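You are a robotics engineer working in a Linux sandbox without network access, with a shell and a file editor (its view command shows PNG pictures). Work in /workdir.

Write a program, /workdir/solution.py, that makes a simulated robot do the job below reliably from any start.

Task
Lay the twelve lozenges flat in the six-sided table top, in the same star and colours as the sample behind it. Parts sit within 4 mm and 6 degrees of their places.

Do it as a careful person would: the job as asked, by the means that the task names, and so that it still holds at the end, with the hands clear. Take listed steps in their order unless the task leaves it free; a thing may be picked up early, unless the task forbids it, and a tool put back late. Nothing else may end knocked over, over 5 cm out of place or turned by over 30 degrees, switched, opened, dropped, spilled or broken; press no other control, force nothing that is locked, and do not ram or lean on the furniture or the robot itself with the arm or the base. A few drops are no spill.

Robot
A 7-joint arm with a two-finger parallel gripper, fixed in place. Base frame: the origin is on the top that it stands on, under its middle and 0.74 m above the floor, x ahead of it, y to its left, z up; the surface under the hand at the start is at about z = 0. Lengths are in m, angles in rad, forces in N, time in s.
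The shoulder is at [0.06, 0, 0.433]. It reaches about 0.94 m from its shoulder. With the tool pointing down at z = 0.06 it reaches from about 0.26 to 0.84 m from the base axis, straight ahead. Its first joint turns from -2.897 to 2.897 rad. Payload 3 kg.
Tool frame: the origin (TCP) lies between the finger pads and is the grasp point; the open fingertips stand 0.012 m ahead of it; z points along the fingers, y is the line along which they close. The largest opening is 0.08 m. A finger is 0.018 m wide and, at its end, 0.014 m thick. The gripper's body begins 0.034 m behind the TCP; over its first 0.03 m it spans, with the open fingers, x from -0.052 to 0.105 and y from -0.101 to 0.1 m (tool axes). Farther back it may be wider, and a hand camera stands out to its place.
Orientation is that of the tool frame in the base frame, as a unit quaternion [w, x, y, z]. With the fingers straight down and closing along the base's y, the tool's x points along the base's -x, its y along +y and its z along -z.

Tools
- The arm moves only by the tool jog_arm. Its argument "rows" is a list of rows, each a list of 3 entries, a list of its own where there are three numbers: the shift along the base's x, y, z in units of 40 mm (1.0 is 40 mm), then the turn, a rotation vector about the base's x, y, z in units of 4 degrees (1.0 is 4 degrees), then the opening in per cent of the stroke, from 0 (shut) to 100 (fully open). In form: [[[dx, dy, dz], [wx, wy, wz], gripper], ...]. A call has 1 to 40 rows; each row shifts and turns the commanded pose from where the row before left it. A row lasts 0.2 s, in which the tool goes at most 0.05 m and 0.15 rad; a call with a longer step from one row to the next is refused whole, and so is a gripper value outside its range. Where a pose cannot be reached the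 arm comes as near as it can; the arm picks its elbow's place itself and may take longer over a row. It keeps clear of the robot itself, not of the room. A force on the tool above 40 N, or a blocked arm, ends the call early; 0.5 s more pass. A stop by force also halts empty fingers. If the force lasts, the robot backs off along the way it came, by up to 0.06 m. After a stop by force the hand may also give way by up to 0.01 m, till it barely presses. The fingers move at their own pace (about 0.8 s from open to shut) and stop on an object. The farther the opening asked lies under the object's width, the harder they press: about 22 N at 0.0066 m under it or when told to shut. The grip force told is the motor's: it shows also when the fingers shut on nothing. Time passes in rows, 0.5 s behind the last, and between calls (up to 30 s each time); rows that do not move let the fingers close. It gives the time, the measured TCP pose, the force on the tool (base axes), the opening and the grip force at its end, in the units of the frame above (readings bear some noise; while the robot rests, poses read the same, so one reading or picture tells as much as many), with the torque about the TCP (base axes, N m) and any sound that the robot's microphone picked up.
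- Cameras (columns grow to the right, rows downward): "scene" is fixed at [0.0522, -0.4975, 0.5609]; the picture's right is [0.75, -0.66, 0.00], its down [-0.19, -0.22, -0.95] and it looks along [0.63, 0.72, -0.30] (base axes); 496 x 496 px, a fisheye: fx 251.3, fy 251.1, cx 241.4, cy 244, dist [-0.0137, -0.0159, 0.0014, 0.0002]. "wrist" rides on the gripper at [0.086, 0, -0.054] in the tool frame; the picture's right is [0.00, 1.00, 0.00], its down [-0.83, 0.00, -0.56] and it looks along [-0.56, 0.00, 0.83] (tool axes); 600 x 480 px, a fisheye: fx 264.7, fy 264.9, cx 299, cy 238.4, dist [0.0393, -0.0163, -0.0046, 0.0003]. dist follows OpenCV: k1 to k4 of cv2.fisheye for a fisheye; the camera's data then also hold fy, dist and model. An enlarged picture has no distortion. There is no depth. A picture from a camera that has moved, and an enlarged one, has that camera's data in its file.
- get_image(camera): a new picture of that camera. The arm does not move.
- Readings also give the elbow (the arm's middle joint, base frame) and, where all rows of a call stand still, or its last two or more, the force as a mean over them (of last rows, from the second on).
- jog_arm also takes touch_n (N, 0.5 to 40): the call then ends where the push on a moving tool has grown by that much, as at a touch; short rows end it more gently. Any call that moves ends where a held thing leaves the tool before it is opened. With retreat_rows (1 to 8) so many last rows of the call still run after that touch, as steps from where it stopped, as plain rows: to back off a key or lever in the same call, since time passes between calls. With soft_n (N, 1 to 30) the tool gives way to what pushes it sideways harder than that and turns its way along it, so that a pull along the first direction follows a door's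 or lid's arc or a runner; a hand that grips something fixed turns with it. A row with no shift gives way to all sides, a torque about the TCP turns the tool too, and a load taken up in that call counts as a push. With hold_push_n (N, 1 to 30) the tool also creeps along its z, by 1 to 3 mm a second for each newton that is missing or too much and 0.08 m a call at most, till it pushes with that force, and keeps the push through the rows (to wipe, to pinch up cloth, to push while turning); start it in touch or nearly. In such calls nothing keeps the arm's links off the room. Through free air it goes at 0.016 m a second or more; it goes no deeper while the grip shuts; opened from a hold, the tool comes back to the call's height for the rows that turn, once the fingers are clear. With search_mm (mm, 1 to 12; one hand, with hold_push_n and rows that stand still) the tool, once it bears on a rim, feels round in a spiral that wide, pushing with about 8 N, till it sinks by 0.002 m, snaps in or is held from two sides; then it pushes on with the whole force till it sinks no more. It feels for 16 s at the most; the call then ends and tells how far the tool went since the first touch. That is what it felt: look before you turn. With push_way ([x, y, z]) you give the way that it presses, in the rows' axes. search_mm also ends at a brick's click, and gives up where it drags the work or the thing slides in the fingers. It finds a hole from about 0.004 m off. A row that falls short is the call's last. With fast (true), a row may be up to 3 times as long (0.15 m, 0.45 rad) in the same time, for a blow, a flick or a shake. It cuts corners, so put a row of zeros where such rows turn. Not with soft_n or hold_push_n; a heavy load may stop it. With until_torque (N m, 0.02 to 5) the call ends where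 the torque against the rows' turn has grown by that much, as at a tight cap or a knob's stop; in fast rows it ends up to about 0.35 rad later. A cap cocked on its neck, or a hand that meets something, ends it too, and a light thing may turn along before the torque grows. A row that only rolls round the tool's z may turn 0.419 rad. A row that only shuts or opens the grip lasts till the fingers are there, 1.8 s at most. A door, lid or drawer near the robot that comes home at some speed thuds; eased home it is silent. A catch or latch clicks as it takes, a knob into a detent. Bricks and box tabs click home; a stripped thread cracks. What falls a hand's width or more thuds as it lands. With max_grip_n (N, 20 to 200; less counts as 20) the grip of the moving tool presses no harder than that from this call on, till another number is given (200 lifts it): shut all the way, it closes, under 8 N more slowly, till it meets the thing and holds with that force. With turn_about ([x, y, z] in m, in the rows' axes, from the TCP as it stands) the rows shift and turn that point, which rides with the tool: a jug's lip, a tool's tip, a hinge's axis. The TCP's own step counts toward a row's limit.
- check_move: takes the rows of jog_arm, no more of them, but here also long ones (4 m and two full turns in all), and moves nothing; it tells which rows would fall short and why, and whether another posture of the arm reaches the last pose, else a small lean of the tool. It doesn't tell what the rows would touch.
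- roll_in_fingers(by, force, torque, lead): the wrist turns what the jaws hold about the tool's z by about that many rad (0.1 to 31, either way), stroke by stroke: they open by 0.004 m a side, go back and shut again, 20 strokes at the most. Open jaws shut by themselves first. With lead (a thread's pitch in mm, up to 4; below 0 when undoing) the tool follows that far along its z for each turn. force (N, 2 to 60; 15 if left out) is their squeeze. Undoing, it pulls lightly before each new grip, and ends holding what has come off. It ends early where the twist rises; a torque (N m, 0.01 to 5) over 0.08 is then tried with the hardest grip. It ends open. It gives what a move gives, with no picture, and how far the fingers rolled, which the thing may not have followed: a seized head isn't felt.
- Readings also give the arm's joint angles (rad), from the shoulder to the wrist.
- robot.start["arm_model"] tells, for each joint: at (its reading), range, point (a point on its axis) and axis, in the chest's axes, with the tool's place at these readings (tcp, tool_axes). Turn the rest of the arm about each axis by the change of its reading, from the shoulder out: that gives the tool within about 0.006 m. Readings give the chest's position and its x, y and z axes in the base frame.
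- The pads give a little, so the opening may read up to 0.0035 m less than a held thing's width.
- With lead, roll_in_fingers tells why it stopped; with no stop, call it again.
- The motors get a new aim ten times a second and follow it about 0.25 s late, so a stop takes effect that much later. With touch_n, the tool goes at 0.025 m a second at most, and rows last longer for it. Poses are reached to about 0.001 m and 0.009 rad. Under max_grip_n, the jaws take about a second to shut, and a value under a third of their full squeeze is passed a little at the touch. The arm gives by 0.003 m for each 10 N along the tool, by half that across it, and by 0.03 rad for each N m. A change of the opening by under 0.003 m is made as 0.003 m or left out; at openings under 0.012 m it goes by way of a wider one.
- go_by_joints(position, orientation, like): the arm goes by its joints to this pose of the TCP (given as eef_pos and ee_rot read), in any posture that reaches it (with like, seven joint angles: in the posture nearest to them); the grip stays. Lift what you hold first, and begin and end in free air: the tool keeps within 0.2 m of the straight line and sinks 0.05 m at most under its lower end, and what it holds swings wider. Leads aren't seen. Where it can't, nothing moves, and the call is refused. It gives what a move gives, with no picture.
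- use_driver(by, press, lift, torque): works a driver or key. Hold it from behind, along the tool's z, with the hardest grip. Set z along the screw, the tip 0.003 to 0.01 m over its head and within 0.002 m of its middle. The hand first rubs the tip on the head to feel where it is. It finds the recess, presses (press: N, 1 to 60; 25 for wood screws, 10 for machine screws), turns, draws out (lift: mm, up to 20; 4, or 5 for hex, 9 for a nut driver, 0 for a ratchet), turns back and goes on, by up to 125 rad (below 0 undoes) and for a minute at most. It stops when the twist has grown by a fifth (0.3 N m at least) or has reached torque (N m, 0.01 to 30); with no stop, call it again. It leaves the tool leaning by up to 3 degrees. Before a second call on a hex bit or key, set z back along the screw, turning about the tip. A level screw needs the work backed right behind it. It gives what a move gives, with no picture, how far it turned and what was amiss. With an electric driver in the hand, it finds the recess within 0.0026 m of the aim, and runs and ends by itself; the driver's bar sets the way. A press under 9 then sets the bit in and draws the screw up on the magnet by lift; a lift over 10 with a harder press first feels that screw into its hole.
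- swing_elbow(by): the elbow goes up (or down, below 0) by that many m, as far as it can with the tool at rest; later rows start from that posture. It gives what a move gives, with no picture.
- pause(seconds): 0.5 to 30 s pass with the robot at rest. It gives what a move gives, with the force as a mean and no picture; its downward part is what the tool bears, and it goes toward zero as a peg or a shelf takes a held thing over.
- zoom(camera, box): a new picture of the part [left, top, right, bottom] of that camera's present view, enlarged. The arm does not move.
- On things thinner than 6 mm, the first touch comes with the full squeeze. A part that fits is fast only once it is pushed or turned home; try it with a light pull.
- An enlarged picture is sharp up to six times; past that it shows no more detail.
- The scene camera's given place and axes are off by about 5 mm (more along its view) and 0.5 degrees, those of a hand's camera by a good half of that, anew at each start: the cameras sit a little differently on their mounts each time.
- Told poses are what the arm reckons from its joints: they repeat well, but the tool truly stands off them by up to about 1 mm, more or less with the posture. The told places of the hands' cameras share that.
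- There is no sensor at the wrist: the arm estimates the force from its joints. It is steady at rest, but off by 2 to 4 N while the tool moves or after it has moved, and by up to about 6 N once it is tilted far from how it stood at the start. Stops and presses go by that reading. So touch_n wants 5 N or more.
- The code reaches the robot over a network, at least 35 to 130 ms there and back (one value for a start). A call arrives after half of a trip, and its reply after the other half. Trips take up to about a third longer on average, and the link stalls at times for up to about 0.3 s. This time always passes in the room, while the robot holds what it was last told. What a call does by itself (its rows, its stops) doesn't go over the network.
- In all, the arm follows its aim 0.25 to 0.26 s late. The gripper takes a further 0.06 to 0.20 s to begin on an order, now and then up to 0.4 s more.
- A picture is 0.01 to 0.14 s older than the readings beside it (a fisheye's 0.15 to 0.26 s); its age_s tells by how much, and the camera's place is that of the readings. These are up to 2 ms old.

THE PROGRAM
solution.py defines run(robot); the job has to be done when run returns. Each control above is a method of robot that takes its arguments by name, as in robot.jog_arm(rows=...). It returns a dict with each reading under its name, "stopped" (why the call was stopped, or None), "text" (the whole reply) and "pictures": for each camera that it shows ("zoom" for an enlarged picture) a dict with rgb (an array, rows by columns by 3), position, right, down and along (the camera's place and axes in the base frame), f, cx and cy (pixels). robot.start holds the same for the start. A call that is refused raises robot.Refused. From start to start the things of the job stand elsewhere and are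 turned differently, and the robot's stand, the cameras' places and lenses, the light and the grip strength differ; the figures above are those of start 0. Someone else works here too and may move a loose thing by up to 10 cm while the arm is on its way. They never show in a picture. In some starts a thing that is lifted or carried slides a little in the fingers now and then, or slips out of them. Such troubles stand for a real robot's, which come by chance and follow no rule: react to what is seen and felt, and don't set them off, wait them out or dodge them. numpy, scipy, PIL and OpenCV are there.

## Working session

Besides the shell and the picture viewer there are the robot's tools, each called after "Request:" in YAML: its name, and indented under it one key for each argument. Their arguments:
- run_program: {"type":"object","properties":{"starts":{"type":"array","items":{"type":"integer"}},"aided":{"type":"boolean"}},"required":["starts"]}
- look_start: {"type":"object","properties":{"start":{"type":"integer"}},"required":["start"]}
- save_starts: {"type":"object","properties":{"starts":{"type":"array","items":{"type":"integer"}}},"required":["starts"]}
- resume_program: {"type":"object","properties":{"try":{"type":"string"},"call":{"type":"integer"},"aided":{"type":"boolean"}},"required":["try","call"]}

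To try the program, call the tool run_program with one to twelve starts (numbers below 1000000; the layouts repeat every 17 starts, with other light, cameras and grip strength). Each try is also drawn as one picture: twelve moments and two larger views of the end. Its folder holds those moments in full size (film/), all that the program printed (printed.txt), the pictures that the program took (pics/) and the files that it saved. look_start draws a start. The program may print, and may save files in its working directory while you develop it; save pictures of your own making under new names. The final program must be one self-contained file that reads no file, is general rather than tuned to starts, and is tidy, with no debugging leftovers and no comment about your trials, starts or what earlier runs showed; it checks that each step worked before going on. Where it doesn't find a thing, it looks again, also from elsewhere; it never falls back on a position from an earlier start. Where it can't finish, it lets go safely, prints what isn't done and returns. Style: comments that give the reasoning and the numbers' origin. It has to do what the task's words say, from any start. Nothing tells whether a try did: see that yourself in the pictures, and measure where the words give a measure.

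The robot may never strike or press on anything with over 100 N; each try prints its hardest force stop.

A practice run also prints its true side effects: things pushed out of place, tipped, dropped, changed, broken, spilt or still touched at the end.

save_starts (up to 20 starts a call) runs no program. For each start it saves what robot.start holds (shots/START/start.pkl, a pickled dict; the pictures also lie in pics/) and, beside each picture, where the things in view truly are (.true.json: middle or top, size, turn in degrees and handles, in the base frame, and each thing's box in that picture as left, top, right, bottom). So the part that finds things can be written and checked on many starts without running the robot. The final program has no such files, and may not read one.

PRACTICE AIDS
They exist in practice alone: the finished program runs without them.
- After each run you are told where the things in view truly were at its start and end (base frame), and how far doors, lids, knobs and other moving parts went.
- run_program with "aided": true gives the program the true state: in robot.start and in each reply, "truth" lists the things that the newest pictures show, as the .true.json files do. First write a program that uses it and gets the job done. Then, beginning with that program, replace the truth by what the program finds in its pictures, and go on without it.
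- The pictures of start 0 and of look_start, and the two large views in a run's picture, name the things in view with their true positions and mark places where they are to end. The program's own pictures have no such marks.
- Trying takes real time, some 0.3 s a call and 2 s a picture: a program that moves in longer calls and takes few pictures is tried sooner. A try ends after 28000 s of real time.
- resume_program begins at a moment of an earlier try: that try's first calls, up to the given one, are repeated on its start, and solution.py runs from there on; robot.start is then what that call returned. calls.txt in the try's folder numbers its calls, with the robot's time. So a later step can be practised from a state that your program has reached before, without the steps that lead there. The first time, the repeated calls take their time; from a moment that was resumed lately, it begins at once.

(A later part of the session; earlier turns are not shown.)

```bash
cd /workdir; cat src/p4_arm*
```

```text
# ---------------------------------------------------------------- the arm

def polar(pose):
    """A tool pose as (radius, bearing, height, roll, lean out, lean aside) about the first joint.

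    Paths that are straight in these numbers go round the base, and since the roll is counted
    within the last joint's range, they never wind that joint past its ends.
    """
    x, y = pose[:2, 3] - AXIS
    bearing = np.arctan2(y, x)
    turn = Rotation.from_rotvec((0, 0, -bearing)) * Rotation.from_matrix(pose[:3, :3] @ DOWN)
    roll = 2 * np.arctan2(*turn.as_quat()[2:])
    aside, out, _ = (turn * Rotation.from_rotvec((0, 0, -roll))).as_rotvec()
    roll = (roll - ROLL_MIDDLE + np.pi) % (2 * np.pi) + ROLL_MIDDLE - np.pi
    return np.array([np.hypot(x, y), bearing, pose[2, 3], roll, out, aside])


def from_polar(radius, bearing, height, roll=0.0, out=0.0, aside=0.0):
    pose = level(*(AXIS + radius * heading(bearing)[:2]), height, bearing)
    pose = pose @ frame(turn=(aside, out, 0)) @ level(0, 0, 0, roll)
    pose[:3, :3] = pose[:3, :3] @ DOWN
    return pose


def path(poses, length=0.045, angle=0.135):
    """The steps from the first pose through the others; by default just under a row's limits."""
    def between(a, b, count):
        return [from_polar(*numbers) for numbers in np.linspace(a, b, count + 1)]

    steps = []
    for a, b in itertools.pairwise(map(polar, poses)):
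        sixths = np.array([difference(*pair) for pair in itertools.pairwise(between(a, b, 6))])
        longest = (np.linalg.norm(sixths.reshape(6, 2, 3), axis=2) / (length, angle)).max()
        steps += between(a, b, int(np.ceil(6 * longest - 1e-3)))[1:]
    return steps


class Arm:
    """Moves the tool to poses in the base frame and takes pictures with the hand camera."""

    def __init__(self, robot):
        self.robot = robot
        self._read(robot.start)
        camera = robot.start["pictures"]["wrist"]
        axes = Rotation.from_matrix(np.transpose([camera[k] for k in ("right", "down", "along")]))
        self.mount = inverse(self.pose) @ frame(camera["position"], axes.as_rotvec())
        self.aim = self.pose
        self.opening = self.width

    def _read(self, reply):
        w, *xyz = reply["ee_rot"]
        self.pose = frame(reply["eef_pos"], Rotation.from_quat([*xyz, w]).as_rotvec())
        self.width = reply["width"]
        self.swivel = abs(reply["joint angles"][2])     # 0 with the elbow straight up

    def _rows(self, steps):
        changes = [difference(b, a) for a, b in itertools.pairwise([self.aim, *steps])]
        return [[(change[:3] / 0.04).tolist(), (np.degrees(change[3:]) / 4).tolist(),
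                 float(np.clip(100 * self.opening / STROKE, 0, 100))] for change in changes]

    def _jog(self, steps, **guard):
        """Runs the steps; false if they were stopped or fell short."""
        for first in range(0, len(steps), 40):
            part = steps[first:first + 40]
            reply = self.robot.jog_arm(rows=self._rows(part), **guard)
            self._read(reply)
            miss = difference(self.pose, part[-1])
            if reply["stopped"] or np.linalg.norm(miss[:3]) > 0.006 or abs(miss[3:]).max() > 0.04:
                self.aim = self.pose
                return False
            # Rows count from the commanded pose, which is not told. Friction leaves the tool a
            # little short of it, so the reckoning is drawn only half way to each reading.
            self.aim = advanced(part[-1], miss / 2)
        return True

    def move(self, *poses):
        """Through free air at full speed. A still row lets the arm settle for a picture."""
        return self._jog(path([self.aim, *poses]) + [poses[-1]])

    def feel(self, *poses):
        """Slowly, ending at a touch of 7 N; on the move the force reading is off by up to 4 N."""
        return self._jog(path([self.aim, *poses], 0.0025, 0.02) + [poses[-1]], touch_n=7)

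    def press_along(self, *poses):
        """Slowly through the poses, at whatever height keeps the tool pressing down with 8 N."""
        steps = [shifted(step, (0, 0, self.aim[2, 3] - step[2, 3]))
                 for step in path([self.aim, *poses], 0.003, 0.025)]
        steps = [self.aim] * 4 + steps + [steps[-1] if steps else self.aim] * 2
        rows = self._rows(steps)
        for first in range(0, len(rows), 40):
            self._read(self.robot.jog_arm(rows=rows[first:first + 40], hold_push_n=8,
                                          push_way=[0, 0, -1]))
        self.aim = self.pose

    def grip(self, opening):
        self.opening = opening
        self._jog([self.aim] * 3)

    def _repose(self, control, **arguments):
        """A change of posture. Where the robot finds none, the one it has must do."""
        try:
            self._read(control(**arguments))
            self.aim = self.pose
        except self.robot.Refused:
            pass

    def raise_elbow(self):
        """The arm swings its elbow aside near the base and leaves it there, which costs reach."""
        if self.swivel > 0.3:
            self._repose(self.robot.swing_elbow, by=0.2)

    def untwist(self):
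        """High above the bench: back to the plain posture, if the shoulder has turned over."""
        if self.swivel > 1.3:
            bearing = np.clip(polar(self.pose)[1], -1, 1)
            goal = from_polar(0.4, bearing, 0.42)
            self.move(goal)
            *xyz, w = Rotation.from_matrix(goal[:3, :3]).as_quat().tolist()
            self._repose(self.robot.go_by_joints, position=goal[:3, 3].tolist(),
                         orientation=[w, *xyz], like=[bearing, -0.3, 0, 2.65, 0, 1.0, 0])

    def reaches(self, *poses):
        rows = self._rows(path([self.aim, *poses], 0.2, 0.6))
        return not rows or "would fall short" not in self.robot.check_move(rows=rows)

    def picture(self):
        reply = self.robot.get_image(camera="wrist")
        return View(reply["pictures"]["wrist"], self.pose, self.mount)

    def look(self):
        view = self.picture()
        view.blank_fingers(self.width)
        return view
```

```bash
cd /workdir; cat src/p5_job*
```

```text
# ---------------------------------------------------------------- the hand's poses

FINGER_GAP = 0.0015     # the fingers stay this far from other things: the pose is good to 1 mm
OPEN = FLATS + 0.010    # the opening for taking a lozenge and for letting it go
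CARRY_Z = 0.07          # of the TCP: low, so that a piece that slips does not fall far
RING = 0.34             # a radius at which the hand turns freely between the base and the sample
LEAN = np.radians(14)   # higher up, the hand leans out so far, or the elbow would fold to its stop

# Points on the hand in the tool frame: the gripper's body, the camera across it, the wrist.
BODY = np.array(
    [(x, y, z) for z in (-0.034, -0.065, -0.1)
     for xs, ys in (((-0.034, 0, 0.034), np.linspace(-0.101, 0.101, 9)),
                    ((-0.052, 0.07, 0.105), (-0.05, 0, 0.05))) for x in xs for y in ys]
    + [heading(k * np.pi / 8) * 0.09 + (0, 0, z) for k in range(16) for z in (-0.14, -0.2, -0.3)])


def fingers(opening):
    """Points on the fingers, which are 18 x 14 mm at the tip and thicker farther up."""
    return np.array([(x, side * (opening / 2 + y), z)
                     for side in (-1, 1) for x in (-0.009, 0, 0.009)
                     for y, z in ((0.001, TIP), (0.007, TIP), (0.014, TIP), (0.02, 0))])


def fingertips_at(point, yaw, pitch):
    """The tool's pose with the middle of its tips at a point, pitched about the closing line."""
    pose = level(*point, yaw) @ frame(turn=(0, pitch, 0)) @ frame((0, 0, TIP))
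    pose[:3, :3] = pose[:3, :3] @ DOWN
    return pose


def grasps(most_pitch, depths, shifts):
    """Tool poses in a lozenge's frame that grip two parallel sides, each with a cost.

    The pads stay flat on the sides at any pitch, which extends the reach inward and outward.
    A depth is that of the fingers' lowest corner under the top; a shift runs along the sides.
    """
    yaws, pitches = np.radians((30, -30)), np.radians(np.arange(-most_pitch, most_pitch + 1, 6))
    choice = []
    for yaw, pitch, depth, shift in itertools.product(yaws, pitches, depths, shifts):
        tips = shift * heading(yaw) - (0, 0, depth - 0.009 * abs(np.sin(pitch)))
        cost = 10 * abs(pitch) + 700 * (depths[0] - depth) + 150 * abs(shift)
        choice.append((fingertips_at(tips, yaw, pitch), cost))
    return choice


# Held by its top 10 mm, a piece still enters its gap by 5 mm before the fingers have to stop.
LAYING = grasps(12, [0.010], [0])
CLEARING = grasps(42, [0.013, 0.008, 0.0045], [0, -0.01, 0.01])


def above(tool):
    return shifted(tool, (0, 0, max(CARRY_Z - tool[2, 3], 0.03)))


def backed_off(tool):
    """The pose as high as that, but on the tool's own axis."""
    return shifted(tool, tool[:3, 2] * (above(tool) - tool)[2, 3] / tool[2, 2])


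def strain(tool):
    """How awkward a pose is for the arm; infinite if it is not a centimetre inside its reach.

    By the arm's model, the tool reaches from 0.24 to 0.78 m when it points down at the bench.
    Leaning the hand adds 0.43 m per rad to that inward and 0.16 m per rad outward.
    """
    radius, _, _, roll, lean, _ = polar(tool)
    spare = min(radius + 0.43 * lean - 0.252, 0.768 - radius - 0.16 * lean)
    if spare < 0 or abs(roll - ROLL_MIDDLE) > np.radians(150) or tilt_of(tool) > 0.85:
        return np.inf
    # With no roll, the camera looks away from the robot and from glare.
    return abs(roll) / 2 + max(0, 0.8 - spare / 0.04)


# ---------------------------------------------------------------- the job

class Setback(Exception):
    """A step did not work out. The job goes on after a fresh look at everything."""


class Job:
    def __init__(self, robot):
        self.arm = Arm(robot)
        self.bench = None
        self.held = None            # the piece in the fingers
        self.in_hand = None         # its pose in the tool frame
        self.lain = []              # the points on the bench where pieces were first found
        self.reachable = {}         # the robot's answers, by tool pose
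        self.trying = None          # the tool pose of the step under way
        self.failed = []            # those of the steps that went wrong
        self.idle = 0               # rounds since the pattern last grew

    # ---- getting about

    def is_free(self, way):
        """Whether the hand, and what it holds, can go this way without touching anything."""
        tools = path([self.arm.aim, *way], 0.02, 0.1)[1:]
        low = fingers(OPEN)
        if self.held:
            low = np.vstack([low, apply(self.in_hand, LOZENGE.rim - (0, 0, THICK))])
        return (all(self.bench.fixtures(apply(tool, BODY)).min() > 0.008
                    and self.bench.clearance(apply(tool, low)).min() > 0.005 for tool in tools)
                and self.arm.reaches(*way))

    def route(self, goal):
        """Poses that lead to the goal, or None: in to a radius where the hand can turn, round,
        and out again. It goes higher only if something is in the way."""
        ends = polar(self.arm.aim), polar(goal)
        for outer, height in ((0.42, 0), (RING, 0), (0.42, 0.1), (RING, 0.13), (RING, 0.33)):
            (leave, up), (arrive, over) = [
                [from_polar(np.clip(radius, RING, outer), bearing, h, roll, LEAN * (h > 0.11))
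                 for h in (max(z, min(height, 0.1)), max(z, height))]
                for radius, bearing, z, roll, *_ in ends]
            rise, sink = (shifted(pose, (0, 0, max(0, min(height, 0.1) - pose[2, 3])))
                          for pose in (self.arm.aim, goal))
            way = [rise, leave, up, over, arrive, sink, goal]
            if self.is_free(way):
                return way
        return None

    def travel(self, goal):
        self.arm.raise_elbow()
        way = self.route(goal)
        if not (way and self.arm.move(*way)):
            raise Setback("the move was cut short" if way else "there was no free way")

    def can_work_at(self, tool):
        """Whether the arm gets to this low pose, clear of the room and of the robot itself."""
        body = np.array([apply(pose, BODY) for pose in (tool, above(tool))])
        if self.bench.fixtures(body).min() < 0.012 or self.bench.clearance(body[0]).min() < 0.005:
            return False
        key = tool.round(3).tobytes()
        if key not in self.reachable:
            ends = [from_polar(0.36, bearing, 0.13, roll)
                    for _, bearing, _, roll, *_ in map(polar, (self.arm.aim, tool))]
            # The pose will be corrected by a few millimetres, so it is tried that much worse.
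            radius, bearing, *_ = polar(tool)
            worse = shifted(tool, 0.005 * np.sign(radius - 0.5) * heading(bearing) - (0, 0, 0.003))
            self.reachable[key] = self.arm.reaches(*ends, backed_off(worse), worse)
        return self.reachable[key]

    def effort(self, tool):
        """The cost of working at a pose. What went wrong once is next tried in another way."""
        alike = sum(apart(tool, failed) < 0.015 and abs(difference(tool, failed)[3:]).max() < 0.08
                    for failed in self.failed)
        return strain(tool) + 2 * alike

    def rise(self):
        """Up from wherever the hand is, to where it passes over everything."""
        if self.arm.aim[2, 3] < CARRY_Z - 0.005:
            self.arm.move(above(self.arm.aim))
        _, bearing, height, *_ = polar(self.arm.aim)
        inside = from_polar(RING + 0.01, bearing, max(height, 0.14), 0, LEAN)
        self.arm.move(*(self.bench and self.route(inside) or [above(self.arm.aim), inside]))
        self.arm.raise_elbow()
        self.arm.move(from_polar(RING + 0.01, bearing, 0.33, 0, LEAN))
        self.arm.untwist()

    # ---- looking

    def survey(self):
        """Finds everything anew; after rounds that brought nothing, from more and other places."""
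        attempt = max(self.idle - 1, 0)
        radius, height, turn = ((0.36, 0.33, 0), (0.38, 0.39, 10), (0.35, 0.32, -8))[attempt % 3]
        sweep = 96 if attempt else 80
        bearings = np.radians(np.arange(-sweep, sweep + 1, 32) + turn)
        if polar(self.arm.aim)[1] > 0:
            bearings = bearings[::-1]
        self.arm.opening = STROKE
        self.rise()
        views = [self.arm.look() for bearing in bearings
                 if self.arm.move(from_polar(radius, bearing, height, 0, LEAN))]
        tray = find_tray(views)
        sample = None if tray is None else find_sample(views, tray)
        if sample is None:
            raise Setback("the table top and its sample were not both found")
        # From a little higher and with the hand upright, it does not hide the sample's top.
        self.arm.move(from_polar(0.42, polar(sample)[1], 0.40))
        views.append(self.arm.look())
        self.arm.untwist()
        reading = read_sample(views, sample)
        if reading is None:
            raise Setback("the sample's pattern was not all in view")
        earlier = self.bench.pieces if self.bench else []
        self.bench = Bench(tray, sample, *reading)
        close = self.tray_views(np.radians(turn))
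        self.bench = Bench(calibrate(views + close, tray, self.arm.mount), sample, *reading)
        for view in close:
            self.bench.anchor(view)
        self.bench.take_stock(views + close, earlier)
        self.lain = self.lain or [np.array([*piece.pose[:2, 3], THICK])
                                  for piece in self.bench.pieces]
        self.reachable.clear()

    def tray_views(self, turn):
        """Close views of the tray with the hand turned four ways."""
        radius, bearing, *_ = polar(self.bench.tray)
        radius = max(radius + 0.02, RING)
        views = []
        for height, roll in ((0.14, -1.3), (0.14, 2.4), (0.14, 1.2), (0.17, 0)):
            way = self.route(from_polar(radius, bearing, height, roll + turn, LEAN))
            if way and self.arm.move(*way):
                views.append(self.arm.look())
        return views

    def recheck(self, piece):
        """Measures a piece from where the hand is, since it may have moved. Gives the change
        from true poses to those that the arm would tell there."""
        view = self.arm.look()
        fix = self.bench.anchor(view, piece) if self.bench.over_tray(piece.pose) else np.eye(4)
        sigma = flat(0.003) if piece.is_flat else [0.0015] * 3 + [0.02] * 3
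        seen = self.bench.measure([view], piece.pose, sigma, piece)
        if seen is None or np.linalg.norm(seen.tone - self.bench.woods[piece.wood]) > 1.6:
            raise Setback("a lozenge is not where it was expected")
        piece.pose = seen.pose
        return inverse(fix)

    def look_at_held(self, anchor=False):
        """Measures how the piece sits in the fingers. Gives the change from true poses to told
        ones, which is found from the tray in the same picture if anchor is set."""
        if not abs(self.arm.width - FLATS) < 0.004:
            raise Setback("the fingers do not hold a lozenge")
        view = self.arm.picture()
        view.tool = np.eye(4)
        seen = find_held(view, self.in_hand)
        if seen is None:
            raise Setback("the lozenge was not made out in the fingers")
        self.in_hand = seen
        if not anchor:
            return np.eye(4)
        view.tool = self.arm.pose
        view.blank_fingers(self.arm.width)
        view.blank(apply(view.tool @ self.in_hand, LOZENGE.corners(0.002)))
        return inverse(self.bench.anchor(view))

    # ---- handling

    def take(self, piece, grasp):
        """Grips a piece and lifts it."""
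        self.trying = piece.pose @ grasp
        self.arm.opening = OPEN
        self.travel(backed_off(self.trying))
        to_told = self.recheck(piece)
        tool = to_told @ piece.pose @ grasp
        self.arm.move(shifted(tool, -0.022 * tool[:3, 2]))
        if not self.arm.feel(tool):
            raise Setback("the fingers did not get down beside the lozenge")
        self.arm.grip(0)
        self.held, self.in_hand = piece, inverse(grasp)
        self.bench.pieces.remove(piece)
        self.arm.move(backed_off(tool))
        self.look_at_held()

    def drop_needed(self, tool):
        """How far above this pose the piece is let go, so that the fingers touch nothing."""
        lifts = np.arange(0, 0.03, 0.0005)
        points = apply(tool, np.vstack([fingers(FLATS), fingers(OPEN + 0.002)]))
        gaps = self.bench.clearance(points + lifts[:, None, None] * (0, 0, 1)).min(axis=1)
        return lifts[np.argmax(np.r_[gaps[:-1] >= FINGER_GAP, True])]

    def way_in(self, goal):
        """The pose near the goal at which a piece goes down with the widest gap round it."""
        shifts = [np.array([x, y, 0]) * 0.0004 for x in range(-9, 10) for y in range(-9, 10)]
        return shifted(goal, max(shifts, key=lambda shift: (
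            min(self.bench.room(shifted(goal, shift)), 0.003) - 0.15 * np.linalg.norm(shift))))

    def insert(self, goal):
        """Lowers the held piece into its gap in the tray, as far as the fingers allow.

        They cannot enter the joints, so they stop just above the neighbours or the rim. If the
        piece catches on an edge, it is lifted, measured again and tried a little to one side.
        """
        def tool_for(place, height):
            return shifted(to_told @ place @ inverse(self.in_hand), (0, 0, height))

        widest = self.way_in(goal)
        to_told = self.look_at_held(anchor=True)
        for attempt in range(5):
            entry = shifted(widest, 0.0007 * bool(attempt) * heading(attempt * np.pi / 2))
            self.arm.feel(tool_for(entry, THICK + 0.004))
            to_told = self.look_at_held(anchor=True)
            drop = max(self.drop_needed(place @ inverse(self.in_hand)) for place in (entry, goal))
            if drop > THICK - 0.002:
                raise Setback("the lozenge sits too deep in the fingers")
            self.arm.move(tool_for(entry, THICK + 0.002))
            self.arm.feel(tool_for(entry, drop))
            if self.arm.pose[2, 3] < tool_for(entry, drop + 0.002)[2, 3]:
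                self.arm.feel(tool_for(goal, drop))
                return
        raise Setback("the lozenge did not go into its gap")

    def lay(self, goal):
        """Lays the held piece down at the goal, and checks that it lies there."""
        self.trying = goal @ inverse(self.in_hand)
        self.travel(above(self.trying))
        if self.bench.over_tray(goal):
            self.insert(goal)
        else:
            self.look_at_held()
            tool = goal @ inverse(self.in_hand)
            self.arm.move(shifted(tool, (0, 0, THICK + 0.008)))
            self.arm.feel(tool)
            if self.arm.pose[2, 3] > tool[2, 3] + 0.005:
                raise Setback("the lozenge did not get down to the bench")
        piece, self.held = self.held, None
        self.arm.grip(OPEN)
        piece.pose = goal
        self.bench.pieces.append(piece)
        self.arm.move(above(self.arm.aim))
        self.recheck(piece)

    def slide(self, piece, goal):
        """Presses the shut fingers on a piece's top and slides it to the goal; false if the arm
        cannot get there. The pads grip the wood better than the wood grips the tray.

        A piece that lies askew is pressed on its high side, which levels it, and is wiggled at
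        the goal so that it finds its gap.
        """
        def ends(y, yaw, pitch):
            spot = (*(0.018 * piece.pose[2, :2] + (0, y)), 0)
            return [fingertips_at(apply(pose, spot), yaw_of(pose) + yaw, pitch)
                    for pose in (piece.pose, goal)]

        def cost(contact):
            y, _, pitch = contact
            return sum(map(self.effort, ends(*contact))) + 100 * abs(y) + 20 * abs(pitch)

        goal = aligned(goal, piece.pose)
        contacts = itertools.product((0, 0.01, -0.01), np.radians((90, -90, 0, 180)),
                                     np.radians((0, 6, -6, 12, -12)))
        contact = next((contact for contact in sorted(contacts, key=cost) if cost(contact) < np.inf
                        and all(map(self.can_work_at, ends(*contact)))), None)
        if contact is None or piece.slides >= 3:
            return False
        piece.slides += 1
        self.trying = ends(*contact)[0]
        self.arm.opening = OPEN
        self.travel(above(shifted(self.trying, (0, 0, 0.03 * tilt_of(piece.pose)))))
        to_told = self.recheck(piece)
        start, end = (to_told @ tool for tool in ends(*contact))
        self.arm.grip(0)
        self.arm.move(shifted(start, (0, 0, 0.01 + 0.025 * tilt_of(piece.pose))))
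        if self.arm.feel(shifted(start, (0, 0, -0.01))):
            raise Setback("the fingers did not meet the lozenge's top")
        # The arm and the pads give about 1.5 mm before the piece follows.
        way = (end - start)[:3, 3] * (1, 1, 0)
        end = shifted(end, 0.0015 * way / (np.linalg.norm(way) + 1e-9))
        wiggle = [] if piece.is_flat else np.linspace(0, 2 * np.pi, 7)
        self.arm.press_along(end, *(shifted(end, 0.003 * heading(a)) for a in wiggle), end)
        self.arm.move(above(self.arm.aim))
        self.arm.grip(OPEN)
        piece.pose = goal
        self.recheck(piece)
        return True

    def topple(self, piece):
        """Pushes over a piece that stands on a side, with the shut fingers 10 mm under its top."""
        high = apply(piece.pose, (0, 0, -THICK / 2)) + (0, 0, FLATS / 2 - 0.01)
        choice = itertools.product((1, -1), yaw_of(piece.pose) + np.radians((0, 90, 180, 270)),
                                   np.radians((0, 12, -12)))
        pushes = [[fingertips_at(high + way * reach * piece.pose[:3, 2], yaw, pitch)
                   for reach in (-0.034, 0.01)] for way, yaw, pitch in choice]
        for start, end in sorted(pushes, key=lambda push: self.effort(push[0]) + tilt_of(push[0])):
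            if all(strain(tool) < np.inf and self.can_work_at(tool) for tool in (start, end)):
                self.trying = start
                self.arm.opening = 0
                self.travel(above(start))
                self.arm.feel(start, end)
                raise Setback("a lozenge stood on its side and was pushed over")

    def free_hand(self):
        """After a setback: lifts the hand, and sets down on the bench what it may still hold."""
        if self.arm.aim[2, 3] < CARRY_Z - 0.005:
            self.arm.move(above(self.arm.aim))
        self.arm.grip(self.arm.opening)
        if self.held and self.arm.width > 0.01:
            tools = [twin @ fingertips_at((0, 0, -0.014), np.pi / 6, 0)
                     for place in self.spare_places() for twin in twins(place)]
            for tool in sorted(tools, key=self.effort):
                way = self.can_work_at(tool) and self.route(shifted(above(tool), (0, 0, 0.02)))
                if way and self.arm.move(*way):
                    break
            if self.arm.width > 0.01:
                self.arm.feel(shifted(self.arm.aim, (0, 0, TIP + 0.003 - self.arm.aim[2, 3])))
                self.arm.grip(min(self.arm.width + 0.012, STROKE))
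                self.arm.move(above(self.arm.aim))
        self.held = None

    # ---- deciding

    def open_cells(self):
        return [cell for cell in self.bench.cells
                if not any(piece.lies_in(cell) for piece in self.bench.pieces)]

    def loose_pieces(self):
        return [piece for piece in self.bench.pieces
                if not any(piece.lies_in(cell) for cell in self.bench.cells)]

    def spare_places(self):
        """Free places where the arm works at ease. They are taken from where pieces have lain
        and half way between two such, since there is sure to be bench there."""
        def is_spare(point):
            return (self.bench.fixtures(point) > 0.1 and TRAY.outside(apply(to_tray, point)) > 0.085
                    and all(apart(frame(point), piece.pose) > 0.115 for piece in self.bench.pieces))

        to_tray = inverse(self.bench.tray)
        points = [(a + b) / 2 for a, b in itertools.combinations_with_replacement(self.lain, 2)]
        points.sort(key=lambda point: abs(np.linalg.norm(point[:2] - AXIS) - 0.48))
        return [level(*point, yaw) for point in itertools.islice(filter(is_spare, points), 3)
                for yaw in np.radians((0, 60, 120))]

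    def transfer(self, pieces, goals, choice):
        """Takes one of the pieces to one of the goals with one grasp of the choice, by the
        easiest way there is; false if there is none."""
        ways = []
        for grasp, cost in choice:
            points = apply(grasp, np.vstack([fingers(OPEN), fingers(FLATS)]))
            starts = [(self.effort(pose @ grasp), piece, pose)
                      for piece in pieces for pose in twins(piece.pose)
                      if self.bench.clearance(apply(pose, points), piece).min() > 0.0004]
            ends = [(self.effort(pose @ grasp), pose)
                    for goal in goals if starts for pose in twins(goal)]
            ways += [(cost + taking + laying, piece, start, end, grasp)
                     for taking, piece, start in starts for laying, end in ends]
        for cost, piece, start, end, grasp in sorted(ways, key=lambda way: way[0]):
            if cost < np.inf and self.can_work_at(start @ grasp) and self.can_work_at(end @ grasp):
                piece.pose = start
                self.take(piece, grasp)
                self.lay(end)
                return True
        return False

    def home_of(self, piece):
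        """The open cell of its wood that a piece lies in or on, roughly, or None."""
        near = [cell for cell in self.open_cells()
                if cell.wood == piece.wood and apart(piece.pose, cell.pose) < 0.05
                and abs(piece.pose[:2, 0] @ cell.pose[:2, 1]) < 0.5]
        return min(near, key=lambda cell: apart(piece.pose, cell.pose), default=None)

    def tidy(self, strays):
        """Deals with one of the pieces that lie askew, or in the tray but not in their places."""
        for piece in strays:
            if tilt_of(piece.pose) > 1.1:
                self.topple(piece)
            home = self.home_of(piece)
            if home and piece.is_flat and self.slide(piece, home.pose):
                return True
        if self.transfer(strays, self.spare_places(), CLEARING):
            return True
        # The fingers have no room beside it. It is pressed into its own gap; or else, and every
        # third time, it is drawn out over the edge that it leans on.
        for piece in strays:
            home = self.home_of(piece)
            if not piece.is_flat:
                uphill = -piece.pose[:2, 2] / (np.linalg.norm(piece.pose[:2, 2]) + 1e-9)
                x, y = piece.pose[:2, 3] + 0.035 * uphill
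                out = level(x, y, LAID_Z + THICK, yaw_of(piece.pose))
                if self.slide(piece, home.pose if home and self.idle % 3 < 2 else out):
                    return True
        # One that lies flat in a wrong gap is freed by taking out its neighbours.
        wrong = [piece for piece in strays if piece.is_flat and not self.home_of(piece)]
        around = [other for other in self.bench.pieces if self.bench.over_tray(other.pose)
                  and any(apart(other.pose, piece.pose) < 0.11 for piece in wrong)]
        return self.transfer(around, self.spare_places(), CLEARING)

    def widen(self, cell):
        """If a gap is too narrow, slides the neighbour that juts into it back to its place."""
        refusals = sum(apart(tool, cell.pose) < 0.015 for tool in self.failed)
        if self.bench.room(self.way_in(cell.pose)) > 0.0001 + 0.0003 * refusals:
            return False
        outline = apply(cell.pose, LOZENGE.rim - (0, 0, THICK / 2))
        laid = [(LOZENGE.clearance(apply(inverse(piece.pose), outline)).min(), piece, place.pose)
                for piece, place in itertools.product(self.bench.pieces, self.bench.cells)
                if piece.lies_in(place)]
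        return any(gap < 0.0007 and self.slide(piece, place)
                   for gap, piece, place in sorted(laid, key=lambda item: item[0]))

    def nearest_workable(self, cell):
        """The cell's pose, or where the robot's own base is in the open hand's way, a pose
        farther in from which the piece can be slid home."""
        inward = (self.bench.tray[:3, 3] - cell.pose[:3, 3]) * (1, 1, 0)
        for share in (0, 0.25, 0.48):
            pose = shifted(cell.pose, share * inward)
            tools = [twin @ grasp for grasp, _ in LAYING for twin in twins(pose)]
            tools.sort(key=tilt_of)
            if any(strain(tool) < np.inf and self.can_work_at(tool) for tool in tools):
                return pose
        return cell.pose

    def step(self):
        """Does the next thing that brings the pattern on; false if there is nothing it can do."""
        loose = self.loose_pieces()
        if self.tidy([piece for piece in loose
                      if self.bench.over_tray(piece.pose) or not piece.is_flat]):
            return True
        # The corners come first: they rest against the rim, and then frame the star. Of each
        # kind, the cells nearest the robot are the choosiest about the grasp.
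        cells = self.open_cells()
        cells = [cell for cell in cells if cell in self.bench.cells[:6]] or cells
        for cell in sorted(cells, key=lambda cell: polar(cell.pose)[0]):
            goal = self.nearest_workable(cell)
            pieces = [piece for piece in loose if piece.wood == cell.wood]
            if pieces and self.bench.room(goal) > -0.003 and (
                    self.widen(cell) or self.transfer(pieces, [goal], LAYING)):
                return True
        # What lies too near or too far for a steep grasp is first put where it can be taken anew.
        wanted = [piece for piece in loose if any(piece.wood == cell.wood for cell in cells)]
        return self.transfer(wanted, self.spare_places(), CLEARING)

    def work(self):
        """Surveys, and lays pieces till a step fails or none is left; then surveys again.

        The job is done when a survey finds every cell filled. It is given up after ten rounds
        in a row that brought it no further.
        """
        fewest = 13
        while self.idle < 10:
            try:
                self.trying = None
                self.survey()
                if not self.open_cells():
                    return True
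                for _ in range(24):
                    if not (self.open_cells() and self.step()):
                        break
            except Setback as setback:
                print(f"Looking again: {setback}.")
                self.failed += [] if self.trying is None else [self.trying]
                self.free_hand()
            left = len(self.open_cells()) if self.bench else 13
            fewest, self.idle = min(left, fewest), 0 if left < fewest else self.idle + 1
        return False


def run(robot):
    job = Job(robot)
    done = job.work()
    job.arm.opening = STROKE
    job.rise()
    if done:
        print("All twelve lozenges lie in their places.")
    elif job.bench:
        print(f"Not done: {len(job.open_cells())} of the twelve places are not filled.")
    else:
        print("Not done: the table top or its sample was not found; nothing was moved.")
```

```bash
cd /workdir/dev; cat build.sh wrap.py brief.sh ed.py rl.py t_all.py; cat /tmp/v/d6.py; cat /tmp/v/inj.py
```

```text
#!/bin/bash
cd /workdir
if [ "$1" = final ]; then cat src/p*.py > solution.py; else cat src/p*.py dev/wrap.py $1 > solution.py; fi
python -c "import solution" && wc -l solution.py; rm -rf __pycache__


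# ======== development logging (not part of the final program)
import pickle as _pk, time as _tm
_run=run
import builtins as _b
def print(*a):
    with open('log.txt','a') as _f: _b.print(*a,file=_f)
    if str(a[0]).startswith(('Looking','All tw','Not done')): _b.print(*a)
def run(robot):
    if 'wrist' not in robot.start.get('pictures',{}): robot.start['pictures']=robot.get_image(camera='wrist')['pictures']
    LOG=[];S={'truth':[],'r':robot.start,'n':0,'pic':0,'cm':0,'fits':[],'anch':None,'j4':0,'j3':0}
    def f(a,k=1000,d=1): return np.round(np.asarray(a)*k,d).tolist()
    def js(): return f(S['r']['joint angles'],1,2)
    class R:
        start=robot.start;Refused=robot.Refused
        def jog_arm(s,**k):
            r=robot.jog_arm(**k);S['r']=r;S['n']+=1
            if r['stopped'] or 'out of reach' in r['text']: print('     [call %d] stop:'%S['n'],(r['stopped'] or 'OUT OF REACH')[11:60],r['eef_pos'],r['contact_force'],r['width'],js())
            return r
        def swing_elbow(s,**k):
            b=js();r=robot.swing_elbow(**k);S['r']=r;S['n']+=1;print('     swing',b,js());return r
        def go_by_joints(s,**k):
            b=js();r=robot.go_by_joints(**k);S['r']=r;S['n']+=1;print('     UNTWIST',b,js());return r
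        def check_move(s,**k):
            S['n']+=1;S['cm']+=1;return robot.check_move(**k)
        def get_image(s,**k):
            r=robot.get_image(**k);S['truth']=r.get('truth',[]);S['n']+=1;S['pic']+=1;return r
        def __getattr__(s,n): return getattr(robot,n)
    def near(p):
        T=[t for t in S['truth'] if 'loz' in t['name']]
        if not T: return ''
        c=apply(p,(0,0,-THICK/2))
        t=min(T,key=lambda t:np.linalg.norm(np.array(t['centre'])-c))
        return 'T-est %s yaw %.1f tilt %s'%(f(np.array(t['centre'])-c),(t['yaw']-np.degrees(yaw_of(p))+90)%180-90,t['tilt'])
    def hook(cls,name,fn):
        old=getattr(cls,name)
        def new(self,*a,**k): return fn(old,self,*a,**k)
        setattr(cls,name,new)
    def look(old,self):
        v=old(self);j=S['job'];S['fits']=[];S['anch']=None
        LOG.append(dict(pic={k:x for k,x in v.lens.items()},tool=self.pose,width=self.width,mount=self.mount.copy(),truth=S['truth'],call=S['n'],in_hand=j.in_hand,held=j.held is not None,joints=js(),
            bench=None if j.bench is None else dict(tray=j.bench.tray,sample=j.bench.sample,woods=j.bench.woods,kinds=[c.wood for c in j.bench.cells],pieces=[(p.pose,p.wood) for p in j.bench.pieces])))
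        return v
    hook(Arm,'picture',look)
    global fit
    _fit=fit
    def fit(*a,**k):
        r=_fit(*a,**k);S['fits'].append(r);return r
    def anchor(old,self,view,*a):
        r=old(self,view,*a);S['anch']=r;return r
    hook(Bench,'anchor',anchor)
    def anch(p):
        return '' if S['anch'] is None else 'anchor %s'%f(difference(S['anch']@p,p))
    def sup(): return [f(r[1],1,2) for r in S['fits']]
    def survey(old,self,*a):
        S.setdefault('m0',self.arm.mount.copy());S['job']=self;t=_tm.time();n=len(LOG);old(self,*a);B=self.bench
        print('survey',self.idle,'pics %d-%d'%(n,len(LOG)-1),'call',S['n'],'t=%.0f'%S['r']['clock'],'pieces',len(B.pieces),np.bincount([p.wood for p in B.pieces]).tolist(),'kinds',''.join(str(c.wood) for c in B.cells),'open',len(self.open_cells()),'minsup %.2f'%min(p.support for p in B.pieces),'tray',f(B.tray[:2,3]),'%.2f'%np.degrees(yaw_of(B.tray)),'mount',f(difference(self.arm.mount,S['m0'])),'real %.0f'%(_tm.time()-t))
        for p in self.loose_pieces():
            if B.over_tray(p.pose) or tilt_of(p.pose)>.03 or p.pose[2,3]>.02: print('   odd piece wood',p.wood,f(p.pose[:3,3]),'yaw %.1f tilt %.1f sup %.2f'%(np.degrees(yaw_of(p.pose)),np.degrees(tilt_of(p.pose)),p.support),near(p.pose))
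        o=[]
        for k,c in enumerate(B.cells):
            for p in B.pieces:
                if p.lies_in(c,.008,.2): o.append('%d:%.1f/%.1f'%(k,1000*apart(p.pose,c.pose),np.degrees(difference(aligned(p.pose,c.pose),c.pose)[5])))
        if o: print('   cells',' '.join(o))
    hook(Job,'survey',survey)
    def take(old,self,piece,tool):
        c=polar(piece.pose@tool);print('take wood',piece.wood,'r %.3f az %.0f roll %.0f lean %.0f'%(c[0],*np.degrees([c[1],c[3],c[4]])),'tips',f(apply(tool,(0,0,TIP))),'call',S['n'],'t=%.0f'%S['r']['clock'],'checks',S['cm'])
        return old(self,piece,tool)
    hook(Job,'take',take)
    def lay(old,self,goal,*a):
        k=int(np.argmin([apart(c.pose,goal) for c in self.bench.cells]));print('  lay cell',k,'off %.1f'%(1000*apart(self.bench.cells[k].pose,goal)),'room %.1f'%(1000*self.bench.room(self.way_in(goal))),'call',S['n'])
        return old(self,goal,*a)
    hook(Job,'lay',lay)
    def slide(old,self,piece,goal):
        print('slide by %.1f tilt %.0f'%(1000*apart(piece.pose,goal),np.degrees(tilt_of(piece.pose))),'call',S['n']);return old(self,piece,goal)
    hook(Job,'slide',slide)
    def recheck(old,self,piece,*a):
        b=piece.pose
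        try: return old(self,piece,*a)
        finally:
            d=difference(piece.pose,b);print('    recheck #%d'%(len(LOG)-1),f(d[:3]),'yaw %.1f'%np.degrees(d[5]),'sup',sup(),near(piece.pose),anch(piece.pose),'j',js()[1:4])
    hook(Job,'recheck',recheck)
    def held(old,self,*a,**k):
        b=self.in_hand;p=None
        try:
            p=old(self,*a,**k);return p
        finally:
            if p is None: print('    held #%d FAILED'%(len(LOG)-1),'w',self.arm.width,'sup',sup()[:1])
            else:
                w=inverse(p)@self.arm.pose@self.in_hand
                d=difference(self.in_hand,b);print('    held #%d'%(len(LOG)-1),'w %.1f'%(1000*self.arm.width),'change',f(d[:3]),f(np.degrees(d[3:]),1),'sup',[f(r[1],1,2) for r in S['fits'] if r[0] is self.in_hand],'tilt %.1f'%np.degrees(tilt_of(w)),near(w),anch(w))
    hook(Job,'look_at_held',held)
    import random
    rng=random.Random(int(abs(robot.start['eef_pos'][0])*1e5)+int(robot.start['clock']*10)+globals().get('SEED',0))
    def jog(old,self,steps,**g):
        j=S.get('job');S['inj']=S.get('inj',0)
        if globals().get('INJECT') and j and j.held and len(steps)>6 and not g and self.width>.04 and S['inj']<globals().get('MOST',99) and j.bench.over_tray(steps[-1]) and len(j.open_cells())<=globals().get('FROM',12) and rng.random()<INJECT:
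            S['inj']+=1;k=len(steps)-rng.choice([1,2,2,3,3,4,4,5]);print('INJECTED SLIP %d rows before the end'%(len(steps)-k))
            rows=self._rows(steps)
            for row in rows[k:]: row[2]=100
            self._read(self.robot.jog_arm(rows=rows[-40:]));self.aim=self.pose;return False
        return old(self,steps,**g)
    hook(Arm,'_jog',jog)
    def grip(old,self,o):
        if o>0 and self.opening==0 and self.width>.04: print('      release miss',f(difference(self.pose,S['goal'])),'z %.1f'%(1000*self.pose[2,3]))
        return old(self,o)
    hook(Arm,'grip',grip)
    def feel(old,self,*p):
        S['goal']=p[-1];return old(self,*p)
    hook(Arm,'feel',feel)
    def press(old,self,*p):
        a=self.pose;old(self,*p);print('      pressed: wanted',f((p[-1]-a)[:2,3]),'went',f((self.pose-a)[:3,3]),'force',S['r']['contact_force'])
    hook(Arm,'press_along',press)
    try: _run(R())
    finally:
        print('end t=%.0f calls %d pics %d'%(S['r']['clock'],S['n'],S['pic']))
        for e in LOG: e['pic']['rgb']=cv2.imencode('.png',e['pic']['rgb'])[1]
        _pk.dump(LOG,open('log.pkl','wb'))
#!/bin/bash
for d in "$@"; do echo "== $d"; grep -E "Looking|survey|slide|odd|FAILED|left the|UNTWIST|OUT OF|INJECT|pressed|Not done|All twelve|Error|stop: [^r]" $(ls /workdir/runs/$d/log.txt /workdir/runs/$d/printed.txt 2>/dev/null | head -1) | sed -e 's/kinds [0-9]* //' -e 's/ tray \[.*//' -e 's/the commande//' | cut -c1-135; done
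class F:
    def __init__(s,n):
        import glob
        s.p=glob.glob('/workdir/src/%s*.py'%n)[0] if len(n)==2 else n;s.s=open(s.p).read()
    def rep(s,a,b):
        assert s.s.count(a)==1,(s.s.count(a),a)
        s.s=s.s.replace(a,b);s.save();return s
    def between(s,a,b,new):
        assert s.s.count(a)==1,(s.s.count(a),a)
        i=s.s.index(a);j=s.s.index(b,i) if b else len(s.s);s.s=s.s[:i]+new+s.s[j:];s.save();return s
    def save(s): open(s.p,'w').write(s.s)
import sys,time
from lib import *
exec(''.join(open(f).read() for f in sorted(glob.glob('/workdir/src/p*.py'))))
def rlog(name):
    L=pickle.load(open(glob.glob(f'/workdir/runs/{name}*/log.pkl')[0],'rb'))
    for e in L: e['pic']['rgb']=cv2.imdecode(e['pic']['rgb'],1)
    if name.startswith('011'):
        for e in L:
            p=e['pic'];e['mount']=inverse(e['tool'])@frame(p['position'],Rotation.from_matrix(np.stack([p['right'],p['down'],p['along']],1)).as_rotvec())@e['mount']
    return L
def view(e,mount=None,fingers=True):
    v=View(e['pic'],e['tool'],e['mount'] if mount is None else mount)
    if fingers: v.blank_fingers(e['width'])
    return v
def bench(e):
    b=e['bench'];B=Bench(b['tray'],b['sample'],b['woods'],b['kinds']);B.pieces=[Lozenge(p,w) for p,w in b['pieces']];return B
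def draw(v,items=(),edges=(),k=1):
    im=v.lens['rgb'].copy();m=np.isnan(v.image[...,0]);im[m]=im[m]*.75+[0,0,50]
    im=cv2.resize(im,None,fx=k,fy=k,interpolation=cv2.INTER_CUBIC)
    for shape,pose in items:
        for p in v.pixels(apply(pose,shape.rim)): cv2.circle(im,tuple(((p+.5)*k-.5).round().astype(int).tolist()),1,(0,255,255),-1)
    for ed in edges:
        if ed is None: continue
        for p,c,o in zip(v.pixels(ed.seen_at),ed.contrast,ed.sharp): cv2.circle(im,tuple(((p+.5)*k-.5).round().astype(int).tolist()),2,(255,0,255) if c<.45 else (0,255,0) if o else (0,0,255),-1)
    return im
def show(L,idx,name='/tmp/v/a.png',n=3,k=1):
    ims=[]
    for i in idx:
        e=L[i];v=view(e,fingers=not e['held']);items=[];ed=[]
        if e['bench']:
            B=bench(e);items=[(TRAY,B.tray)]+[(LOZENGE,p.pose) for p in B.pieces];ed=[find_edges(v,TRAY,B.tray,.004,B.clearance)]
        if e['held']: items.append((LOZENGE,e['tool']@e['in_hand']));ed.append(find_edges(v,LOZENGE,e['tool']@e['in_hand'],.003))
        im=draw(v,items,ed,k);cv2.putText(im,str(i),(5,25),0,.8,(255,255,255),2);ims.append(im)
    mont(ims,n,name)
def replay(L,a,b,stock=True):
    mount=L[a]['mount'].copy();V=[view(e,mount) for e in L[a:b+1]]
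    close=[v for v in V if v.tool[2,3]<.2];views=[v for v in V if v.tool[2,3]>=.2]
    tray=find_tray(views[:-1]);sample=find_sample(views[:-1],tray);reading=read_sample(views,sample)
    B=Bench(calibrate(V,tray,mount),sample,*reading)
    for v in close: B.anchor(v)
    if stock: B.take_stock(V,[])
    return B,V
def surveys(name):
    import re
    return [(int(a),int(b)) for a,b in re.findall(r'pics (\d+)-(\d+)',open((glob.glob(f'/workdir/runs/{name}*/log.txt')+glob.glob(f'/workdir/runs/{name}*/printed.txt'))[0]).read())]
if __name__=='__main__':
    show(rlog(sys.argv[1]),list(map(int,sys.argv[2:])))
from rl import *
from multiprocessing import Pool
cv2.setNumThreads(1)
def tool_of(r):
    q=r['ee_rot'];return frame(r['eef_pos'],Rotation.from_quat([*q[1:],q[0]]).as_rotvec())
def cam(p): return frame(p['position'],Rotation.from_matrix(np.stack([p['right'],p['down'],p['along']],1)).as_rotvec())
def uniq(lists):
    T=[]
    for l in lists:
        for t in l:
            if 'loz' in t['name'] and not any(np.linalg.norm(np.subtract(t['centre'],u['centre']))<.004 for u in T): T.append(t)
    return T
def case(c):
    name,i=c
    if name=='scan':
        L=load(i);st=L[0][1];mount=inverse(tool_of(st))@cam(st['pictures']['wrist']);V=[]
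        for t,r in L[1:]:
            v=View(r['pictures']['wrist'],cam(r['pictures']['wrist'])@inverse(mount),mount);v.blank_fingers(.08);V.append(v)
        tray=calibrate(V,find_tray(V[:6]),mount);P=find_sample(V[:6],tray)
        cols=np.array([tone_at(V,apply(P@c,FACE))[0] for c in pattern(1.5*SIDE,FLATS)])
        for k in range(6):
            if not np.isfinite(cols[k]).all(): cols[k]=cols[2]
        kinds=fclusterdata(cols,3,'maxclust',method='ward')-1
        B=Bench(tray,P,np.array([cols[kinds==k].mean(0) for k in range(3)]),kinds)
        return B,V,uniq(r['truth'] for t,r in L)
    L=rlog(name);a,b=surveys(name)[i];B,V=replay(L,a,b,False)
    return B,V,uniq(e['truth'] for e in L[a:b+1])
def one(c):
    B,V,T=case(c);w0=B.woods.copy();t=time.time();B.take_stock(V,[]);t=time.time()-t
    out=[];real=[]
    for p in B.pieces:
        m=apply(p.pose,(0,0,-THICK/2));u=min(T,key=lambda t:np.linalg.norm(m-t['centre']));e=np.linalg.norm(m-u['centre'])
        d=np.linalg.norm(w0-p.tone,axis=1).min()
        if e>.007 or not p.is_flat: out.append('    %s w%d %s yaw %.0f tilt %.0f sup %.2f uneven %.2f tone %.2f err %.0f truetilt %s'%('GHOST' if e>.007 else 'odd',p.wood,np.round(1000*p.pose[:3,3]),np.degrees(yaw_of(p.pose)),np.degrees(tilt_of(p.pose)),p.support,p.uneven,d,1000*e,u['tilt']))
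        if e<=.007: real.append((p.support,p.uneven,d,B.over_tray(p.pose),p.wood,u['name'][0]))
    for u in T:
        if min(np.linalg.norm(apply(p.pose,(0,0,-THICK/2))-u['centre']) for p in B.pieces)>.007: out.append('    MISSED %s %s %s'%(u['name'],u['centre'],u['tilt']))
    sup=lambda k:min([r[0] for r in real if r[3]==k],default=1)
    return '%s %s n=%d/%d %s sup bench %.2f tray %.2f uneven %.2f tone %.2f %.0fs'%(*c,len(B.pieces),len(T),'' if len({r[4:] for r in real})==3 else 'WOODS!',sup(0),sup(1),max(r[1] for r in real),max(r[2] for r in real),t)+''.join('\n'+o for o in out)
def cases(args):
    C=[]
    for a in args:
        if a=='scan': C+=[('scan',s) for s in logs()]
        elif ':' in a: C+=[(a.split(':')[0],int(i)) for i in a.split(':')[1].split(',')]
        else: C+=[(a,i) for i in range(len(surveys(a)))]
    return C
if __name__=='__main__':
    with Pool(2) as P:
        for r in P.imap(one,cases(sys.argv[1:])): print(r,flush=True)
import sys; sys.path.insert(0,'/workdir/dev')
from rl import *
name='022_start50';L=rlog(name)
for a,b in surveys(name)[1:4]:
    B,V=replay(L,a,b,False);B.pieces=bench(L[b+1]).pieces
    T=level(.414,-.042,THICK,np.radians(-65))
    C=list(outline_candidates(V,LOZENGE,np.array([*B.tray[:2,3],THICK]),.66,.004))
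    for i,c in enumerate(C):
        if apart(c,T)<.02: print('seed',i,(1000*c[:2,3]).round(),np.degrees(yaw_of(c)).round(),'over',B.over_tray(c),'room %.1f'%(1000*B.room(c)))
    p=B.measure(V,T,flat(.003))
    print(p.support,p.uneven,np.linalg.norm(B.woods-p.tone,axis=1).round(2),'room %.1f'%(1000*B.room(p.pose)),'over',B.over_tray(p.pose),'out %.2f'%stands_out(best_views(V,p.pose),p.pose),[round(float(stands_out([v],p.pose)),2) for v in best_views(V,p.pose)],B.is_piece(V,p))
INJECT=0.55; MOST=5; FROM=5; SEED=2
```

```bash
cd /workdir; ls runs | tail -60; df -h . | tail -1; ls runs/022_start50 | head -30
```

```text
005_start11
005_start17
005_start18
005_start19
005_start20
005_start21
005_start22
005_start23
005_start7
005_start8
005_start9
006_start12
006_start13
006_start14
006_start15
006_start16
007_start14
008_start3
009_start3
010_start3
011_start3
011_start7
012_start3
013_start0
013_start14
013_start2
013_start6
014_start0
014_start14
014_start2
014_start6
015_start0
016_start0
017_start2
018_start10
018_start11
018_start16
018_start8
019_start35
019_start37
019_start38
019_start39
019_start41
019_start43
020_start3
021_start3
022_start34
022_start36
022_start40
022_start42
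022_start44
022_start45
022_start46
022_start47
022_start48
022_start49
022_start50
023_start42
024_start34
025_start0
/dev/vda        252G  5.0G   77G   7% /
calls.txt
film
film.png
log.pkl
log.txt
pics
printed.txt
solution.py
```

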